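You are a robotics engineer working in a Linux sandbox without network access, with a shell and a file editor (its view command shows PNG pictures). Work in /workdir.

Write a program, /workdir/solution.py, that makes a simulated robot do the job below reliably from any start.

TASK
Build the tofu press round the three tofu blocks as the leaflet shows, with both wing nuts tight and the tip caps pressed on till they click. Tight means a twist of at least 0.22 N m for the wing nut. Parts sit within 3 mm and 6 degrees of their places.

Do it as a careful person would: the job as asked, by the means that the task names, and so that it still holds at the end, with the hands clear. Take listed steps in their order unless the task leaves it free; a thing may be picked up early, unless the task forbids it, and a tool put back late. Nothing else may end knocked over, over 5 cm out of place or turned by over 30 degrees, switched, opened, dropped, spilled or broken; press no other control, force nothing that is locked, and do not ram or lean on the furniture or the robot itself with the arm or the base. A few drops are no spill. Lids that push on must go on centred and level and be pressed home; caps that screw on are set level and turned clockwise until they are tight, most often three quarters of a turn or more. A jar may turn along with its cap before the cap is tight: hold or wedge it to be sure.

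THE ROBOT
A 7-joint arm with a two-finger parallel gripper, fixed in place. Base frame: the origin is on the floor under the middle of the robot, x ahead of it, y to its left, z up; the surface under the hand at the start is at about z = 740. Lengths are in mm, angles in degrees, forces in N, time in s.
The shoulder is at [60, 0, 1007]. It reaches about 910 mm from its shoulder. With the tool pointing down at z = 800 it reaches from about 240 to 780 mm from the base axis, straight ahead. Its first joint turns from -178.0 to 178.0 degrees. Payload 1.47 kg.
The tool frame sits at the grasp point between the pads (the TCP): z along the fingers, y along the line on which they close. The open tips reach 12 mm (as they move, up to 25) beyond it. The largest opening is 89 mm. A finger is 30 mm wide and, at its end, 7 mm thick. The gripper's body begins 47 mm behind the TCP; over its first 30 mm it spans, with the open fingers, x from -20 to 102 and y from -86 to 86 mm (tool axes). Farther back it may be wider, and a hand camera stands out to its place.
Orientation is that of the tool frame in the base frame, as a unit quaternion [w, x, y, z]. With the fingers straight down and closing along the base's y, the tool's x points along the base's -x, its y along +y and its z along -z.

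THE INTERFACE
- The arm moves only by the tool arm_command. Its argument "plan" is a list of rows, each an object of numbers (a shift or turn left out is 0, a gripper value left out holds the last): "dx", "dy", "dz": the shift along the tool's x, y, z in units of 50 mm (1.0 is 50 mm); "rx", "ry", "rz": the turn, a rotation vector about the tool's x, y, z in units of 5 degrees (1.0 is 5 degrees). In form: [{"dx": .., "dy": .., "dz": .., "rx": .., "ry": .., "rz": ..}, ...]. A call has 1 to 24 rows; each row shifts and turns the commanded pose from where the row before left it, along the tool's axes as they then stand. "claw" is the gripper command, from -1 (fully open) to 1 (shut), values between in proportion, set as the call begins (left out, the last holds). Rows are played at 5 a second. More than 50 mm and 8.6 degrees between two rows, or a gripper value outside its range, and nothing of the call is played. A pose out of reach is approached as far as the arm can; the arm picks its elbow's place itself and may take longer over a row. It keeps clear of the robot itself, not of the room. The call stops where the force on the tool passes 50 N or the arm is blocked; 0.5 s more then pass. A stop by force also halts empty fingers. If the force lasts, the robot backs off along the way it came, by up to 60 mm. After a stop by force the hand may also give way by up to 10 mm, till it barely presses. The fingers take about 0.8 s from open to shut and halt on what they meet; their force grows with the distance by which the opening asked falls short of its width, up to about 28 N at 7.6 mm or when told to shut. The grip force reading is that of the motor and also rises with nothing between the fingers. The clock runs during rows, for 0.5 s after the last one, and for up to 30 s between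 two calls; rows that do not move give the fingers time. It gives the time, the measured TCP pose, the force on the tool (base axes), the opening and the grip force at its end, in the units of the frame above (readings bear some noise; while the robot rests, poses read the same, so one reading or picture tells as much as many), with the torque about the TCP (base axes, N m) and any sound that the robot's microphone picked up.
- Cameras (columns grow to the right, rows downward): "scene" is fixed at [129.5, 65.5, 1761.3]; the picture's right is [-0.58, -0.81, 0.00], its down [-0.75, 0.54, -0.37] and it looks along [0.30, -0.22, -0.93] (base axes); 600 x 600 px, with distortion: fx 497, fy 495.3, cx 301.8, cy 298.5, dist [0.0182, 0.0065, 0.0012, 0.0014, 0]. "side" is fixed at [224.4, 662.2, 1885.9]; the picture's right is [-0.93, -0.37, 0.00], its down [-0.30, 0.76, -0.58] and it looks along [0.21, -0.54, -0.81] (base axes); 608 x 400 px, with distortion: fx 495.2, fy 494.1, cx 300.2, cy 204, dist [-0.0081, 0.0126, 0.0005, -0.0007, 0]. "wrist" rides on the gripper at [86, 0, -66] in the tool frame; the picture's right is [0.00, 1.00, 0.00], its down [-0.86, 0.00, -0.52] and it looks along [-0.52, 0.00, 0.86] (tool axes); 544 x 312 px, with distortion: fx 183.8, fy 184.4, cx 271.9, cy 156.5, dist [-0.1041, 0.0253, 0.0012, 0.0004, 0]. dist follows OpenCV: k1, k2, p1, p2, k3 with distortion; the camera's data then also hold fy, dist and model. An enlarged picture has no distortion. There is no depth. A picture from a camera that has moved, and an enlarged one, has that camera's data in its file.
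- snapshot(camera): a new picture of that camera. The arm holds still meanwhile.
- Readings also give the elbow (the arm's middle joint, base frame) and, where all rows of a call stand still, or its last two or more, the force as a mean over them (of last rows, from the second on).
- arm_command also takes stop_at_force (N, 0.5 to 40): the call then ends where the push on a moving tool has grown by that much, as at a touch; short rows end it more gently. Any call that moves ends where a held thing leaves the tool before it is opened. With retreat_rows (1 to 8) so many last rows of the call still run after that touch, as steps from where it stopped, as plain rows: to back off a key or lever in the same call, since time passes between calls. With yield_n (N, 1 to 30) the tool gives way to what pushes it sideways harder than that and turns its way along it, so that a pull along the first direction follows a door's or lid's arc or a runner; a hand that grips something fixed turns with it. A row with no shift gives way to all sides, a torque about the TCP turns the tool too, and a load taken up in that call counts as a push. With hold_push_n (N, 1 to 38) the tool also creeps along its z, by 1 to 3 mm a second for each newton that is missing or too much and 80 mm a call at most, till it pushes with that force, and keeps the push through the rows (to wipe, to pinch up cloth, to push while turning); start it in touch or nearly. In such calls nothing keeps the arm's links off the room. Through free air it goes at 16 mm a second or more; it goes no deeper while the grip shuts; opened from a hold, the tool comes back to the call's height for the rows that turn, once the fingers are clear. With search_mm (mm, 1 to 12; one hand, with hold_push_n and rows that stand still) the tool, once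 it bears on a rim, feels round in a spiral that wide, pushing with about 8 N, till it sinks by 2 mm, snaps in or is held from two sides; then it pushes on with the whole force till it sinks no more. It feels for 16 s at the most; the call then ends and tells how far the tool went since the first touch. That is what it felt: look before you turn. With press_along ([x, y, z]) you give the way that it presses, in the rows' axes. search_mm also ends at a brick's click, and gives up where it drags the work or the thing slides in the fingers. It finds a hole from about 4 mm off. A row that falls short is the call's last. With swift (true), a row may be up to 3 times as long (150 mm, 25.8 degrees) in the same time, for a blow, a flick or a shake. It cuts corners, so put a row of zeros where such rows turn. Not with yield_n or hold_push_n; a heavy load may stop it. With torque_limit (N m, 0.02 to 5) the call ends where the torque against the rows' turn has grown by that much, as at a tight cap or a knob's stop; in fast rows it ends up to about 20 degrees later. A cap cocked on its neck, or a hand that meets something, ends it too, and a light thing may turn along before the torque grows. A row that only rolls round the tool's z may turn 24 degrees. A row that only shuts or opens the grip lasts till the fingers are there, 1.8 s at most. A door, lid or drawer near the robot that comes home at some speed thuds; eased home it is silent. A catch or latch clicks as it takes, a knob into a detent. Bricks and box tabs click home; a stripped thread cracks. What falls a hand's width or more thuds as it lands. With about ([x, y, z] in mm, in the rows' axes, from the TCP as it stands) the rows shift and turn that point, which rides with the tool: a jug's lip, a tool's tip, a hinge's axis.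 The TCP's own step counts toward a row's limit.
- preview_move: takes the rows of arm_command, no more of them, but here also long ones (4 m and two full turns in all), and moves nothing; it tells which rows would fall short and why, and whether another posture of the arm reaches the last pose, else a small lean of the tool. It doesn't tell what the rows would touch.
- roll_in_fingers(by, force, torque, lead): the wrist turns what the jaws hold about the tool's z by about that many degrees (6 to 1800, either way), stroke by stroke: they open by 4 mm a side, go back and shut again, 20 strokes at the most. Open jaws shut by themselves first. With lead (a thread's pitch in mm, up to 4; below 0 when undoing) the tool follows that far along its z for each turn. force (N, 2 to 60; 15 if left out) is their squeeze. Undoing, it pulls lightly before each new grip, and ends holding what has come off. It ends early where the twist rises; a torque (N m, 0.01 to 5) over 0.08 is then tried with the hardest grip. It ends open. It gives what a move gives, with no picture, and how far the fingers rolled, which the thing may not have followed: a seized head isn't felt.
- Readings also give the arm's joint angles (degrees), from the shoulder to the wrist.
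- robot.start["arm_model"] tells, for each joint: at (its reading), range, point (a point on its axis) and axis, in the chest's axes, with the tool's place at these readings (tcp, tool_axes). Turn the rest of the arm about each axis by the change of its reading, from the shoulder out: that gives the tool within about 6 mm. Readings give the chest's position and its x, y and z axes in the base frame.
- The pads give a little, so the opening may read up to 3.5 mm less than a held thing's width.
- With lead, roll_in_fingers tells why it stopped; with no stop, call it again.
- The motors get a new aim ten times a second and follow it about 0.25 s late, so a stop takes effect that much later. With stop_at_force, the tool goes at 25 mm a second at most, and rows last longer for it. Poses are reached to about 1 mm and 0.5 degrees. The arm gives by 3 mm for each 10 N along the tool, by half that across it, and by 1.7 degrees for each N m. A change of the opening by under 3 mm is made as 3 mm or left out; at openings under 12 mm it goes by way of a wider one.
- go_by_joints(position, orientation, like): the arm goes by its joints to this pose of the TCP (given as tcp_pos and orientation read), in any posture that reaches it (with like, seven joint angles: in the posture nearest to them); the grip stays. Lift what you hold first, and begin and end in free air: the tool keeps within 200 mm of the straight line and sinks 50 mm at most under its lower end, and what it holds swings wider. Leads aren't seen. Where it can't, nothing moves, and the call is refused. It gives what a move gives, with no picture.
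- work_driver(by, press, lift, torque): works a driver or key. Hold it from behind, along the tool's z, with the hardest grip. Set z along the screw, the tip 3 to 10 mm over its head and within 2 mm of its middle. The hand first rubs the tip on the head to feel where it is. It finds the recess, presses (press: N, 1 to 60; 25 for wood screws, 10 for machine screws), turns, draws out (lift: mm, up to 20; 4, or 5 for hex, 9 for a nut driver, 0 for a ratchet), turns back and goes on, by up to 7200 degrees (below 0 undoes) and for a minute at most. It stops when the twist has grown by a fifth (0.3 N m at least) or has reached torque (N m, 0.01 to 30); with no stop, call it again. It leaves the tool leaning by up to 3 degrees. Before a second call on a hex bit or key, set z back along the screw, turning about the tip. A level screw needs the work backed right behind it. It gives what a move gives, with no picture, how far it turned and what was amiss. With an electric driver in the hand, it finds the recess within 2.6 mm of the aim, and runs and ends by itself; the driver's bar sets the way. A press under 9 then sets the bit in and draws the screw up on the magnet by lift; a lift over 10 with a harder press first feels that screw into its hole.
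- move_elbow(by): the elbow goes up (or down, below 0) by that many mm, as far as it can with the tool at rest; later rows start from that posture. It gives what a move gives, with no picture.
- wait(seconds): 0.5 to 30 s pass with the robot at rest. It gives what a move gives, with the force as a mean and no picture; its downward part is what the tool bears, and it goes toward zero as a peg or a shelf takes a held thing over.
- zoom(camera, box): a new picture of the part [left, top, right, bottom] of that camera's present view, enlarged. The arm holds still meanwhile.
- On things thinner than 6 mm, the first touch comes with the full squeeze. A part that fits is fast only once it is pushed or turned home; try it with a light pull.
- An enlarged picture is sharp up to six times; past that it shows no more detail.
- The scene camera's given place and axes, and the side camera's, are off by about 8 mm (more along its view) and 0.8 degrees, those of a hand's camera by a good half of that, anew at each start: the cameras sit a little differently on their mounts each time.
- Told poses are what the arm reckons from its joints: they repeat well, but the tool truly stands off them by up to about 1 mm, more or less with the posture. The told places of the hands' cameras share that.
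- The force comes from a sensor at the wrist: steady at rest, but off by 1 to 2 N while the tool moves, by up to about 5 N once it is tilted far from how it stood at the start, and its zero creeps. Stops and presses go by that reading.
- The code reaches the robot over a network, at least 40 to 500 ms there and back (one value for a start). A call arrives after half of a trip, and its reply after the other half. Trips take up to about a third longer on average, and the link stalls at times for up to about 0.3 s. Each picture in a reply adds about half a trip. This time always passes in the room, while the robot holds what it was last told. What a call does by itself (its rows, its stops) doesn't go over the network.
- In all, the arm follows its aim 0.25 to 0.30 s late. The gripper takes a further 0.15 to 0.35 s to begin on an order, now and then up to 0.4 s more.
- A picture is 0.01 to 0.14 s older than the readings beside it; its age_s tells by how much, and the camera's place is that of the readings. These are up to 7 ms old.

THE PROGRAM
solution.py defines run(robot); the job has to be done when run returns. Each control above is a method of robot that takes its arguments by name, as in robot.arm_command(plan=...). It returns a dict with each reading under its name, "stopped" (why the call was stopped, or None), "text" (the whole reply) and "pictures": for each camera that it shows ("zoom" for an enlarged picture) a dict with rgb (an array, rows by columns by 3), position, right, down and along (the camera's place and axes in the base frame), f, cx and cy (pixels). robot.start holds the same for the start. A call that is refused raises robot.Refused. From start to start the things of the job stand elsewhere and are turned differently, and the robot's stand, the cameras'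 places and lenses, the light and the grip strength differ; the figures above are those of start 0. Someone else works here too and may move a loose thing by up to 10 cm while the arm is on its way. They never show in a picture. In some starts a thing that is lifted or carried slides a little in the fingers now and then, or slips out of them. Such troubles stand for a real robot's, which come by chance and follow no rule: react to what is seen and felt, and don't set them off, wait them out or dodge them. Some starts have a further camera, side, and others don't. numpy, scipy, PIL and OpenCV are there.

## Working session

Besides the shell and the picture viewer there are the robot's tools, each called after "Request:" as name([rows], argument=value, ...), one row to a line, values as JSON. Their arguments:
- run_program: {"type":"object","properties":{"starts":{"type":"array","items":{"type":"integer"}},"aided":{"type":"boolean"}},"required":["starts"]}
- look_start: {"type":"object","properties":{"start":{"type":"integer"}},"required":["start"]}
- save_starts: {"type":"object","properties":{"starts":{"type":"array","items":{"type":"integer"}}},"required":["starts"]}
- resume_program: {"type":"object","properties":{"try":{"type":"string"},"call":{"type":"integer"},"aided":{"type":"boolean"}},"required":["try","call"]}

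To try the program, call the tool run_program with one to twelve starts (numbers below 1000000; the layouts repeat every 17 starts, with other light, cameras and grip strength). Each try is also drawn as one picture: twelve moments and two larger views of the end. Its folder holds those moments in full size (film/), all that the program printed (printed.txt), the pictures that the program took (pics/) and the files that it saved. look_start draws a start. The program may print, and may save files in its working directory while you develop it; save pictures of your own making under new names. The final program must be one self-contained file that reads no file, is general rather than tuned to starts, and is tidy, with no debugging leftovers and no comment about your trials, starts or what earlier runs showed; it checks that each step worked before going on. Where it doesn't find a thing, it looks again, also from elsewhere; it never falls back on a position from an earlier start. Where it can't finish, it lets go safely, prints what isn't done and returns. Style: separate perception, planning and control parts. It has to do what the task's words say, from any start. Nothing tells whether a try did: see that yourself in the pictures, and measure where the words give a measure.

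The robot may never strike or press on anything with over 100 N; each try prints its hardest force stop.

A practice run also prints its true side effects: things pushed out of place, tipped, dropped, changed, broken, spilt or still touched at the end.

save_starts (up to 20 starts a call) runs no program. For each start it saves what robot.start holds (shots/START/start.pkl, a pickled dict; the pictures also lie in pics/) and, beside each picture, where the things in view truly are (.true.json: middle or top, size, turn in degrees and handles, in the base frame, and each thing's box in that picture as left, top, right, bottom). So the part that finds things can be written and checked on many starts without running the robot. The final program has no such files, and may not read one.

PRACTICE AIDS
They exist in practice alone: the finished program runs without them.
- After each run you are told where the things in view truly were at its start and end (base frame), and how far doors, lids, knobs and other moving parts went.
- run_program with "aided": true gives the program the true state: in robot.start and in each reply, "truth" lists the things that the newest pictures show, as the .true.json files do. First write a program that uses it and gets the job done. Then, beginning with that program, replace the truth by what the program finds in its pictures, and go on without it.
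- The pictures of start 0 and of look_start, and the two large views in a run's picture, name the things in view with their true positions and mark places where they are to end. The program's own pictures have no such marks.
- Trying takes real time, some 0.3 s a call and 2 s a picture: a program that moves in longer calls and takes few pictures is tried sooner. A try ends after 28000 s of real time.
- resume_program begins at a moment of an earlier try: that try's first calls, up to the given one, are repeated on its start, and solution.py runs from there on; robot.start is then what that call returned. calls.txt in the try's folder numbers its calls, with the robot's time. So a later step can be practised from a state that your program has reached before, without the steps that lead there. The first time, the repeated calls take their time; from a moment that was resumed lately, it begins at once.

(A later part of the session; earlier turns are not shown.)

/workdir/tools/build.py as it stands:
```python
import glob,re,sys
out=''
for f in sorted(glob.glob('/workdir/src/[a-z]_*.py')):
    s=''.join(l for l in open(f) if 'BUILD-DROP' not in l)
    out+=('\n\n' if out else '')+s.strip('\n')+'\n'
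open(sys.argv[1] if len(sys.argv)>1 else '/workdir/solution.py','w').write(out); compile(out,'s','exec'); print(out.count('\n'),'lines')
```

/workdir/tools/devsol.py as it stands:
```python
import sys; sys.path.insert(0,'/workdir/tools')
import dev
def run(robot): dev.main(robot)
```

```bash
cd /workdir && ls && wc -l src/* && cat tools/build.py && cat tools/devsol.py && grep -n "def \|^class " src/i_hands.py src/g_control.py src/j_job.py
```

```text
data
fallback_solution.py
pics
runs
shots
solution.py
src
start0
tools
      0 src/__pycache__
    257 src/a_geometry.py
    276 src/b_parts.py
    162 src/c_fit.py
    283 src/d_detect.py
    295 src/e_plan.py
    242 src/f_grasp.py
    245 src/g_control.py
    248 src/h_search.py
    251 src/i_hands.py
    166 src/j_job.py
   2425 totalwc: src/__pycache__: Is a directory
```

```bash
cd /workdir && cat src/i_hands.py
```

```text
from h_search import *  # BUILD-DROP

# ======================================================================================
# The job: handling one part
# ======================================================================================


class Fitter:
    """Takes, carries, fits and fastens one part at a time."""

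    TIGHT = 0.3
    SOFT_STEP = 3.1

    def __init__(self, arm, world, scout):
        self.arm, self.world, self.scout = arm, world, scout
        self.part = self.grasp = self.closed_at = None

    def _close(self, kind, width):
        """Shuts the fingers on a part; on tofu in short steps, which leave no dent. Returns whether they hold it."""
        arm = self.arm
        if kind is not TOFU:
            arm.grip(0)
            return width - 4.5 < arm.opening < width + 5
        for tightest in 0.92 * width + np.array([0.4, -0.9]):
            for opening in np.arange(tightest, max(arm.opening - 3.5, width + 3), self.SOFT_STEP)[:6][::-1]:
                arm.grip(opening)
                if opening < width:
                    self._await_calm(opening)
            if arm.squeeze > 1:
                return True
        return False

    def _await_calm(self, opening):
        """Waits till the fingers have stopped swinging round the opening asked."""
        calm = 0
        for _ in range(12):
            self.arm.rest()
            calm = calm + 1 if abs(self.arm.opening - opening) < 1.5 and self.arm.squeeze < 6 else 0
            if calm == 2:
                return

    def holds_something(self):
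        return self.arm.squeeze > 0.45 and self.arm.opening > 2.5

    def _regard(self, proof=0.15):
        """Looks at how the held part sits in the fingers."""
        self.arm.rest()
        self.part.frame = self.arm.tool @ self.grasp.load
        if not self.holds_something() or abs(self.arm.opening - self.closed_at) > 3:
            raise Setback(f"the {self.part.kind.name} has slipped")
        fit = self.scout.held(self.part, self.grasp.load, proof)
        if fit.edges > FAIR:
            self.grasp = Grasp(fit.frame, self.grasp.width)
        self.part.frame = self.arm.tool @ self.grasp.load

    def _carry(self, frame):
        for _ in range(3):
            arrived = self.arm.carry(self.world, frame @ inverse(self.grasp.load), self.part, self.grasp.load)
            self._regard()
            if arrived:
                return
        raise Setback(f"the {self.part.kind.name} can't be carried")

    def lift(self):
        """Raises the held part straight up. Returns whether it came free; what sticks fast in the press is let go."""
        arm, kind, load = self.arm, self.part.kind, self.grasp.load
        if not self.world.over_base(arm.tool @ load):
            goal = shifted(arm.aim, LIFT * Z)
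            if arm.move(goal, speed=50):
                arm.move(goal, speed=25, stop_at_force=15)
            return True
        idle, clear = arm.strain, (self.world.base @ kind.places[0])[2, 3] + kind.entry + 4
        for _ in range(4):
            if not arm.move(shifted(arm.aim, max(10, clear - (arm.tool @ load)[2, 3]) * Z), speed=7, stop_at_force=4):
                return True
            arm.give_way(idle)
            level = kind.levelled(arm.tool @ load) @ inverse(load)
            if gap(level, arm.tool)[1] < 12:
                arm.move(level, speed=7, spin=5, stop_at_force=4)
        self.let_go()
        return False

    def pick(self, part, views, plan):
        arm = self.arm
        tool, grasp, opening = plan
        before = tool @ pose(-grasp.standoff(part.kind) * Z)
        self.world.grasps_tried.append(tool)
        arm.grip(opening)
        arm.travel(self.world, before)
        arm.rest()
        frame = self.scout.glance(part, views)
        if frame is None:
            raise Setback(f"the {part.kind.name} has moved")
        tool, part.frame = shifted(tool, frame[:3, 3] - part.frame[:3, 3]), frame
        arm.approach(tool, 4)
        if gap(arm.tool, tool)[0] > 2.5 or not self._close(part.kind, grasp.width):
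            arm.grip(opening)
            arm.clear_off(before)
            part.misses += 1
            raise Setback(f"the fingers missed the {part.kind.name}")
        self.part, self.closed_at = part, min(arm.opening, grasp.width)
        self.grasp = Grasp(shifted(grasp.load, (inverse(arm.tool) @ tool)[:3, 3] * [1, 0, 1]), grasp.width)
        if not self.lift():
            raise Setback(f"the {part.kind.name} sticks fast")
        self._regard()

    def let_go(self):
        arm, part, grasp = self.arm, self.part, self.grasp
        part.frame, self.part = arm.tool @ grasp.load, None
        arm.grip(max(grasp.width, arm.opening) + RELEASE - 1)
        arm.clear_off(arm.aim @ pose(-max(grasp.standoff(part.kind), 35) * Z))

    def set_down(self):
        """Puts the held part on a free spot, as near to upright as the hand can."""
        part, kind, planner = self.part, self.part.kind, GraspPlanner(self.world, self.part, margin=0)
        for rank in range(len(kind.rests)):
            frame = planner.staging(self.grasp, rank)
            if frame is not None:
                break
        else:
            raise Setback(f"there is no room to set down the {kind.name}")
        self.closed_at = self.arm.opening
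        self._carry(shifted(frame, LIFT * Z))
        self.arm.approach(frame @ inverse(self.grasp.load), 2.5)
        self.let_go()
        level = kind.levelled(part.frame, rank)
        level[2, 3] = self.world.ground(level[:3, 3]) + kind.below(level)
        part.frame = kind.righted(level)

    def _feel_in(self, tool, height, idle, tries):
        """Lowers the held part to a tool pose, and returns how far above that it ends.

        Where the part rubs, the hand gives way; where it stands on a rim, it tries again along a spiral;
        where it jams, it stops.
        """
        arm, centre, count = self.arm, tool, 0
        touch = 2 if self.part.kind is TOFU else 3
        for _ in range(tries):
            goal = shifted(centre, turn(Z, 137.5 * count) @ X * 0.45 * np.sqrt(count))
            if count:
                arm.move(shifted(arm.aim, 3 * Z), shifted(goal, (height + 3) * Z), speed=20)
            if np.linalg.norm(arm.strain - idle) < touch or not count:
                arm.move(goal, speed=7, stop_at_force=touch)
            before, height, stopped_at = height, arm.tool[2, 3] - tool[2, 3], arm.tool[:3, 3]
            if height < 1.8 or not self.holds_something():
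                break
            strain = arm.give_way(idle)
            if -strain[2] > np.linalg.norm(strain[[0, 1, 3]]):
                break
            if strain.any():
                centre, count = pose(stopped_at + 0.4 * unit(strain)[:3] * [1, 1, 0] - height * Z, tool[:3, :3]), 0
            else:
                centre, count = (goal, 1) if height < before - 3 else (centre, count + 1)
        else:
            arm.move(shifted(arm.aim, 4 * Z), speed=4, stop_at_force=4)
        return height

    def insert(self, frame, place):
        """Puts the held part into the press, at a pose in or above its place, and lets it go."""
        arm, world, part, kind = self.arm, self.world, self.part, self.part.kind
        seat, planner = inverse(world.base) @ frame, GraspPlanner(world, part, margin=-1)
        height = kind.entry + 2 - (seat[2, 3] - place[2, 3])
        self._carry(shifted(frame, height * Z))
        idle = None
        for tries in (5, 8, 12, 22):
            base = self.scout.check_base(part, self.grasp.load)
            if base is None:
                raise Setback("the base has moved")
            world.set_base(base)
            tool = base @ seat @ inverse(self.grasp.load)
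            if not planner.has_room(tool, self.grasp.width, self.grasp.width + RELEASE):
                raise Setback(f"the {kind.name} has slid in the fingers")
            if idle is None:
                arm.settle_at(shifted(tool, height * Z), apply(self.grasp.load, kind.shape.corners))
                idle = arm.strain
            else:
                arm.move(shifted(tool, height * Z), speed=20, spin=10)
            if self._feel_in(tool, height, idle, tries) < 1.8 or not self.holds_something():
                self.let_go()
                part.place, part.frame = place, base @ pose(place[:3, 3], seat[:3, :3])
                return
            self._regard(proof=0.5 / tries)
            height = part.frame[2, 3] - (base @ seat)[2, 3]
        arm.give_way(idle)
        raise Setback(f"the {kind.name} does not go in")

    def tighten(self, part):
        """Runs a wing nut down in half turns, pushing on its wings. Returns whether it has taken the full twist."""
        arm, world = self.arm, self.world
        plan = GraspPlanner(world, part).wrench()
        if plan is None:
            raise Setback("the hand has no room to turn the wing nut")
        tool, stroke = plan
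        end, proud = tool @ pose(rotation=turn(Z, stroke)), max(part.frame[2, 3] - (world.base @ part.place)[2, 3], 0)
        load, sunk, tight = inverse(tool) @ part.frame, THREAD_PITCH * stroke / 360, False

        def at(short):
            return end @ pose(min(sunk - THREAD_PITCH * short / 360, proud) * Z, turn(Z, -short))

        arm.grip(FORK)
        arm.travel(world, shifted(tool, 30 * Z))
        arm.rest()
        idle = [arm.twist]
        for _ in range(20):
            if arm.move(at(stroke), speed=20, stop_at_force=4):
                above = arm.tool[2, 3] - at(stroke)[2, 3]
                if above > 2.5:
                    break
                end = shifted(end, (max(above, 0) + 0.7) * Z)
                arm.move(shifted(at(stroke), 2 * Z), at(stroke), speed=20)
            idle.append(arm.twist)
            seated = arm.move(at(stroke / 2), at(0), spin=60 if sunk < proud - 1.5 else 25, torque_limit=0.12)
            tight = bool(seated) and self._twist_home(np.median(idle))
            back = arm.aim @ pose(rotation=turn(Z, -FORK_PLAY))
            part.frame = part.kind.levelled(back @ load)
            arm.clear_off(back, shifted(back, 9 * Z))
            if seated:
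                break
            arm.move(*[arm.aim @ pose(rotation=turn(Z, -angle)) for angle in (90, 180)], spin=115)
            stroke, sunk = 180 + FORK_PLAY, sunk + THREAD_PITCH / 2
        arm.move(shifted(arm.aim, 30 * Z))
        return tight

    def _twist_home(self, idle):
        """Turns on in small steps till the twist, read at rest, is that of a tight nut."""
        arm = self.arm
        for _ in range(30):
            arm.move(arm.aim @ pose(rotation=turn(Z, 1.5)), spin=10)
            if arm.twist - idle >= self.TIGHT:
                arm.rest()
                if arm.twist - idle >= self.TIGHT:
                    return True
        return False

    def press(self, part, most):
        """Pushes a part down with the shut fingers, harder and harder, till it clicks or the force is the most allowed."""
        arm = self.arm
        tool = GraspPlanner(self.world, part).push()
        if tool is None:
            raise Setback(f"the hand has no room to press on the {part.kind.name}")
        arm.grip(0)
        arm.travel(self.world, shifted(tool, 15 * Z))
        arm.rest()
        idle, proud = arm.force, part.frame[2, 3] - (self.world.base @ part.place)[2, 3]
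        arm.move(shifted(tool, -(proud + 3) * Z), speed=7, stop_at_force=3)
        for _ in range(30):
            push = arm.force - idle
            if arm.clicked or push[2] > most or arm.tool[2, 3] < tool[2, 3] - proud - 8:
                break
            arm.move(shifted(arm.aim, 0.1 * push * [1, 1, 0] - 1.2 * Z), speed=7)
        arm.move(shifted(arm.aim, 15 * Z), shifted(tool, 30 * Z), speed=40)
```

```bash
cd /workdir && cat tools/build.py; cat tools/devsol.py; cat src/g_control.py; cat src/j_job.py
```

```text
import glob,re,sys
out=''
for f in sorted(glob.glob('/workdir/src/[a-z]_*.py')):
    s=''.join(l for l in open(f) if 'BUILD-DROP' not in l)
    out+=('\n\n' if out else '')+s.strip('\n')+'\n'
open(sys.argv[1] if len(sys.argv)>1 else '/workdir/solution.py','w').write(out); compile(out,'s','exec'); print(out.count('\n'),'lines')
import sys; sys.path.insert(0,'/workdir/tools')
import dev
def run(robot): dev.main(robot)
from f_grasp import *  # BUILD-DROP

# ======================================================================================
# Control: the arm, the gripper and the wrist camera
# ======================================================================================


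class Setback(Exception):
    """A step did not work out."""


class Arm:
    """Moves the tool. It keeps an estimate of the commanded pose (aim), from which the rows of a call count."""

    BENT_WRIST = 22.0

    def __init__(self, robot):
        self.robot, self.state = robot, robot.start
        self.aim, self.readings, self.sounds = self.tool, 1, ""

    @property
    def tool(self):
        return pose(self.state["tcp_pos"], Rotation.from_quat(np.roll(self.state["orientation"], -1)).as_matrix())

    @property
    def joints(self):
        return np.array(self.state["joint angles"], float)

    @property
    def opening(self):
        return float(self.state["grip_width"])

    @property
    def squeeze(self):
        return float(self.state["grasp_force"])

    @property
    def force(self):
        return np.array(self.state.get("mean force", self.state["wrist_force"]), float)

    @property
    def twist(self):
        """The torque against a clockwise turn of the fingers."""
        return float(np.array(self.state["torque"]) @ -self.tool[:3, 2])

    @property
    def strain(self):
        """The force, and the twist as a force at 100 mm."""
        return np.append(self.force, 10 * self.twist)

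    @property
    def clicked(self):
        return "snap" in self.sounds or "click" in self.sounds

    def _call(self, control, **arguments):
        try:
            self.state = control(**arguments)
        except self.robot.Refused as refusal:
            raise Setback(f"a move was refused ({refusal})") from refusal
        self.sounds += str(self.state.get("heard") or "")

    def _rows(self, goals, speed, spin):
        """Rows that lead through poses. They are played in whole tenths, so each makes up for the one before."""
        rows, at = [], self.aim
        for start, goal in zip((self.aim,) + goals, goals):
            distance, angle = gap(start, goal)
            count = int(np.ceil(max(distance / (speed / 5), angle / (spin / 5), 1)))
            for i in range(count):
                step = inverse(at) @ nudged(start, offset(start, goal) * (i + 1) / count)
                shift, rotation = np.round(step[:3, 3], 1), np.round(turn_vector(step), 1)
                rows.append(dict(zip(("dx", "dy", "dz", "rx", "ry", "rz"), np.r_[shift / 50, rotation / 5].tolist())))
                at = at @ nudged(np.eye(4), np.r_[shift, np.radians(rotation)])
        return rows

    def move(self, *goals, speed=120.0, spin=35.0, settle=2, **limits):
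        """Goes through poses in straight lines (mm and degrees a second). Returns why it stopped, if it did."""
        rows, before = self._rows(goals, speed, spin) + [{}] * settle, ((self.aim,) + goals)[-2]
        for first in range(0, len(rows), 24):
            self._call(self.robot.arm_command, plan=rows[first:first + 24], **limits)
            if self.state["stopped"]:
                self.aim, self.readings = self.tool, 1
                return self.state["stopped"]
        tool, self.aim = self.tool, goals[-1]
        if np.linalg.norm(self.force) < 3 and gap(before, self.aim)[0] > 1.5:
            self.readings, error = self.readings + 1, offset(self.aim, tool)
            self.aim = nudged(self.aim, error / (min(self.readings, 3) if np.linalg.norm(error[:3]) < 1.2 else 1.1))
        return None

    def clear_off(self, *goals):
        """Takes the hand away from a part. That may end in a stop as the part leaves the fingers, so it tries again."""
        if all(self.move(*goals, speed=50) for _ in range(3)):
            raise Setback("the hand is caught")

    def approach(self, goal, touch):
        """Goes to a pose, slowly at the end, unless it touches something with that force. Returns whether it did."""
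        last = shifted(goal, 6 * unit(self.aim[:3, 3] - goal[:3, 3]))
        return bool(self.move(last, speed=25, settle=0, stop_at_force=touch) or self.move(goal, speed=8, stop_at_force=touch))

    def settle_at(self, goal, points):
        """Brings some points of the tool frame exactly to a pose. The joints stick over short ways, so it takes a run-up."""
        for attempt in range(3):
            self.move(shifted(goal, turn(Z, 120 * attempt) @ [2, 0, 3]), goal, speed=40)
            if np.abs(apply(goal - self.tool, points)[:, :2]).max() < 0.35:
                return

    def give_way(self, idle):
        """Goes with what pushes the hand aside, holds it down or twists it, beyond an idle strain. Returns that strain."""
        felt = []
        for least in (1.3, 0.7, 0.7, 0.7, 0.7):
            strain = np.clip(self.strain - idle, -6, [6, 6, 0, 6])
            if np.linalg.norm(strain) < least:
                break
            felt.append(strain)
            self.move(shifted(self.aim, 0.35 * strain[:3]) @ pose(rotation=turn(Z, -0.2 * strain[3])), speed=7, spin=10)
            self.aim, self.readings = self.tool, 1
        return felt[0] if felt else np.zeros(4)

    def _raise_elbow(self):
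        """Brings the elbow back up if straight moves have swung it aside."""
        if abs(self.joints[2]) > 50:
            self._call(self.robot.move_elbow, by=300)
            self.aim, self.readings = self.tool, 1

    def _way(self, planner, goal):
        """A clear way to a pose. Where there is none from here, the hand first rises."""
        self._raise_elbow()
        for _ in range(4):
            way = planner.corners(self.joints, goal)
            if way:
                return way
            if planner.kinematics.solve(goal) is None or self.aim[2, 3] > planner.world.table + 300:
                break
            self.move(shifted(self.aim, 50 * Z), speed=25, stop_at_force=8)
        raise Setback("there is no clear way")

    def travel(self, world, goal, part=None, load=None):
        """Goes to a pose by joint moves; the load is the pose in the tool frame of a part in the fingers."""
        for tool, joints in self._way(WayPlanner(world, self.opening, part, load), goal):
            orientation = np.roll(Rotation.from_matrix(tool[:3, :3]).as_quat(), 1)
            try:
                self._call(self.robot.go_by_joints, position=tool[:3, 3].tolist(), orientation=orientation.tolist(),
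                           like=joints.tolist())
                self.aim, self.readings = self.tool, 1
            except Setback:
                self.move(*[world.kinematics.forward(posture)[0] for posture in postures_between(self.joints, joints, 24)], tool)
            if self.state["stopped"] or gap(self.tool, tool)[0] > 10:
                raise Setback(self.state["stopped"] or "the arm fell short")

    def carry(self, world, goal, part, load):
        """Takes a part to a pose low and slowly, so that it can't fall or fly far. Returns whether it got there.

        Only where the wrist has to stretch out on the way does it go by joint moves.
        """
        planner = WayPlanner(world, self.opening, part, load)
        way = self._way(planner, goal)
        if min(self.joints[5], *(joints[5] for _, joints in way)) > self.BENT_WRIST:
            if self.move(*planner.low_path(self.joints, way), speed=150, spin=40):
                return False
            self._raise_elbow()
        if gap(self.tool, goal)[0] > 5:
            self.travel(world, goal, part, load)
        return True

    def grip(self, opening):
        claw = float(np.clip(1 - 2 * opening / WIDEST, -1, 1))
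        self._call(self.robot.arm_command, plan=[{}], claw=claw)
        if self.state["stopped"]:
            self.aim, self.readings = self.tool, 1
            self.rest()

    def rest(self):
        self._call(self.robot.wait, seconds=0.5)


class Camera:
    """Takes enlarged pictures with the wrist camera."""

    FIELD = np.array([1.5, 0.85])
    SHARPEST = 6.0

    def __init__(self, arm):
        lens = arm.robot.start["pictures"]["wrist"]
        self.arm, self.tint, self.readings = arm, np.zeros(3), []
        self.told_mount, self.told_shift = inverse(arm.tool) @ self._told_place(lens), np.zeros(3)
        self.mount = self.told_mount
        self.size = np.array(lens["rgb"].shape[1::-1], float)
        self.matrix = np.array([[lens["f"], 0, lens["cx"]], [0, lens.get("fy", lens["f"]), lens["cy"]], [0, 0, 1]])
        self.distortion = np.array(lens.get("dist", np.zeros(5)), float)

    def _zoom(self, low, high):
        """The picture of a box given in undistorted picture coordinates at a depth of 1."""
        rays = grid(np.linspace(low[0], high[0], 3), np.linspace(low[1], high[1], 3), [1])
        pixels = cv2.projectPoints(rays, np.zeros(3), np.zeros(3), self.matrix, self.distortion)[0][:, 0]
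        box = np.clip([pixels.min(0) - 1, pixels.max(0) + 1], 0, self.size)
        return self.arm.robot.zoom(camera="wrist", box=box.ravel().tolist())["pictures"]["zoom"]

    @staticmethod
    def _told_place(picture):
        axes = Rotation.from_matrix(np.transpose([picture["right"], picture["down"], picture["along"]]))
        return pose(picture["position"], axes.as_matrix())

    def _tool_at(self, place):
        """The tool's pose from the camera's told place, which is finer than the arm's reading."""
        return shifted(place @ inverse(self.told_mount), -self.told_shift)

    def align(self, views):
        """Matches the camera's told places so far to the arm's readings, and corrects the given views by that."""
        viewpoints = [shifted(view.tool, self.told_shift) @ self.told_mount for view in views]
        tools, places = np.swapaxes(self.readings, 0, 1)
        rows = [np.hstack([tool[:3, :3], np.eye(3)]) for tool in tools] + [np.diag([0, 0, 0, 0.25, 0.25, 0.8])]
        shifts = np.linalg.lstsq(np.vstack(rows), np.r_[(places - tools)[:, :3, 3].ravel(), np.zeros(6)], rcond=None)[0]
        rotation = Rotation.from_matrix(np.swapaxes(tools, 1, 2)[:, :3, :3] @ places[:, :3, :3]).mean().as_matrix()
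        self.told_mount, self.told_shift = pose(shifts[:3], rotation), shifts[3:]
        for view, place in zip(views, viewpoints):
            view.tool = self._tool_at(place)

    def view(self, points=None, tiles=1):
        """A view that shows the given points (or all ahead of the fingers), pieced from so many pictures."""
        low, high = -self.FIELD, self.FIELD * [1, 0.2]
        if points is not None:
            local = apply(inverse(self.arm.tool @ self.mount), points)
            flat = np.clip(local[:, :2] / np.maximum(local[:, 2:], 5), -self.FIELD, self.FIELD)
            low, high = flat.min(0), flat.max(0)
        whole = self.size / self.matrix[0, 0]
        layouts = [np.array([across, down]) for across in range(1, tiles + 1) for down in range(1, tiles // across + 1)]
        zooms = [min(self.SHARPEST, *(whole * layout / (high - low + 1e-6))) for layout in layouts]
        best = int(np.argmax([zoom * 0.97 ** layout.prod() for zoom, layout in zip(zooms, layouts)]))
        layout, span = layouts[best], np.minimum(whole * layouts[best] / zooms[best], 2 * self.FIELD)
        low = np.clip((low + high - span) / 2, -self.FIELD, self.FIELD - span)
        cells = grid(range(layout[0]), range(layout[1]))
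        pictures = [self._zoom(low + span * cell / layout, low + span * (cell + 1) / layout) for cell in cells]
        rgb, focal, centre = pictures[0]["rgb"], pictures[0]["f"], (pictures[0]["cx"], pictures[0]["cy"])
        if len(pictures) > 1:
            focal = max(picture["f"] for picture in pictures)
            centre, size = -low * focal, (span * focal).astype(int)
            rgb = np.zeros((size[1], size[0], 3), np.uint8)
            for cell, picture in zip(cells, pictures):
                scale = focal / picture["f"]
                warp = np.column_stack([scale * np.eye(2), centre - scale * np.array([picture["cx"], picture["cy"]])])
                left, top = (size * cell / layout).astype(int)
                rgb[top:, left:] = cv2.warpAffine(picture["rgb"], warp, size.tolist(), flags=cv2.INTER_CUBIC,
                                                  borderMode=cv2.BORDER_REPLICATE)[top:, left:]
        place = self._told_place(pictures[-1])
        self.readings.append((self.arm.tool, place))
        return View(rgb, focal, centre, self._tool_at(place), self.mount, self.arm.opening, self.tint)
from i_hands import *  # BUILD-DROP

# ======================================================================================
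# The job: the steps of the leaflet
# ======================================================================================


class Builder:
    """Builds one part after another into the press, and checks each before it goes on."""

    TABLE_HEIGHT = 740.0
    ATTEMPTS = 14
    NEAR, NEAR_ENOUGH = (2.2, 4.0), (2.7, 5.0)

    def __init__(self, robot):
        self.arm = Arm(robot)
        self.world = World(Kinematics(robot.start), self.TABLE_HEIGHT)
        self.scout = Scout(self.arm, self.world)
        self.fitter = Fitter(self.arm, self.world, self.scout)
        self.lost_at, self.base_checked, self.tofu_checked = None, True, False

    def survey(self):
        """Looks round, first where the scene camera points."""
        scene = self.arm.robot.start["pictures"]["scene"]
        eye, along = np.array(scene["position"]), np.array(scene["along"])
        self.scout.survey(heading(self.world.kinematics.outward(eye + along * (self.TABLE_HEIGHT - eye[2]) / along[2])))
        self.lost_at = self.world.base[:3, 3]

    def _lose(self, part):
        self.world.parts.remove(part)
        self.lost_at = part.frame[:3, 3]

    def _put_in(self, part, place):
        """Takes a loose part and puts it in its place, or else sets it down so that it can be taken better."""
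        world, fitter, kind = self.world, self.fitter, part.kind
        views = part.misses < 2 and self.scout.inspect(part)
        if not views:
            self._lose(part)
            raise Setback(f"the {kind.name} has moved")
        if any(self._is_at(part, place, height, self.NEAR) for height in ((0, 2, 4) if kind is NUT else (0,))):
            part.place = place
            return
        plan = GraspPlanner(world, part).pick(place)
        if plan is None:
            raise Setback(f"the {kind.name} is out of the hand's reach")
        self.arm.sounds = ""
        fitter.pick(part, views, plan)
        for margin in (1.8, 0):
            frame = GraspPlanner(world, part, margin).insertion(fitter.grasp, place)
            if frame is not None:
                return fitter.insert(frame, place)
        fitter.set_down()
        raise Setback(f"the {kind.name} needs another grip")

    def _is_at(self, part, place, height, limits):
        return bool(np.less(part.kind.error(part.frame, shifted(self.world.base @ place, height * Z)), limits).all())

    def _sits(self, part, height=0, limits=NEAR):
        """Whether a part is seen at its place, or by the given height above it."""
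        frame = self.scout.examine(part)
        if frame is None:
            return False
        part.frame = frame
        return self._is_at(part, part.place, height, limits)

    def _make_fast(self, part):
        """Turns or presses a part home if it needs that. Returns whether it is home."""
        kind, fitter = part.kind, self.fitter
        if kind is NUT:
            return self._sits(part, 5, (7, 8)) and fitter.tighten(part) and self._sits(part)
        if kind is CAP:
            if not self.arm.clicked and self._sits(part, CAP.slides[0]):
                fitter.press(part, 42)
            return self._sits(part) and self.arm.clicked
        if self._sits(part):
            return True
        shift = offset(self.world.base @ part.place, part.frame)
        if kind is TOFU or kind.on_post or shift[2] < 1 or np.linalg.norm(shift[:2]) > 1.5:
            return False
        fitter.press(part, 6)
        return self._sits(part)

    def _build_in(self, kind, place):
        world = self.world
        part = min(world.loose(kind), key=lambda part: (not world.over_base(part.frame), gap(part.frame, world.column[1])[0]))
        try:
            self._put_in(part, place)
            if not self._make_fast(part):
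                raise Setback(f"the {kind.name} is not home")
        except Setback:
            part.place, self.base_checked = None, not world.over_base(part.frame)
            self.tofu_checked &= gap(part.frame, world.base)[0] > 220
            raise

    def _check_tofu(self):
        """Looks at the tofu blocks once more before the walls shut them in."""
        for part in self.world.parts:
            if part.kind is TOFU and not self._sits(part, limits=self.NEAR_ENOUGH):
                part.place = None
        self.tofu_checked = not self.world.loose(TOFU)

    def open_places(self):
        """The kinds and places that still lack a part, in the leaflet's order."""
        return [(kind, place) for kind in LEAFLET_ORDER for place in kind.places
                if not any(part.place is place for part in self.world.parts)]

    def build(self):
        world, setbacks = self.world, collections.Counter()
        while self.open_places():
            kind, place = self.open_places()[0]
            if not self.base_checked:
                self.scout.find_base_again()
                self.base_checked = True
            elif world.missing(kind):
                self.scout.search(kind, self.lost_at, place)
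            elif kind is LONG_WALL and not (self.tofu_checked or any(world.over_base(part.frame) for part in world.loose(kind))):
                self._check_tofu()
            else:
                try:
                    self._build_in(kind, place)
                except Setback:
                    setbacks[id(place)] += 1
                    if setbacks[id(place)] == self.ATTEMPTS:
                        raise
                    self.free_hand()

    def free_hand(self):
        """Sets down what the fingers still hold, or notes that it has fallen."""
        fitter, part = self.fitter, self.fitter.part
        if part is None or not fitter.lift():
            return
        if fitter.holds_something():
            try:
                return fitter.set_down()
            except Setback:
                self.arm.move(shifted(self.arm.aim, (self.world.table - self.arm.aim[2, 3]) * Z), speed=15, stop_at_force=2.5)
                return fitter.let_go()
        fitter.part = None
        self._lose(part)

    def withdraw(self):
        """Takes the open hand up and away from the press."""
        arm, world = self.arm, self.world
        outward = world.kinematics.outward(arm.tool[:3, 3])
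        position = np.append((world.kinematics.shoulder + 400 * outward)[:2], world.table + 330)
        try:
            arm.travel(world, pose(position, pointing_down(heading(outward))))
        except Setback:
            arm.move(shifted(arm.aim, 80 * Z), speed=25, stop_at_force=10)
        arm.grip(WIDEST)


def run(robot):
    builder = Builder(robot)
    troubles = (Setback, robot.Refused, ValueError, IndexError)
    try:
        builder.survey()
        builder.build()
        print("The press is built: both wing nuts are tight and both caps have clicked on.")
    except troubles as trouble:
        print(f"Stopped: {trouble}. Not built in: {', '.join(kind.name for kind, _ in builder.open_places())}.")
    try:
        builder.free_hand()
        builder.withdraw()
    except troubles as trouble:
        print(f"The hand is not clear: {trouble}.")
```

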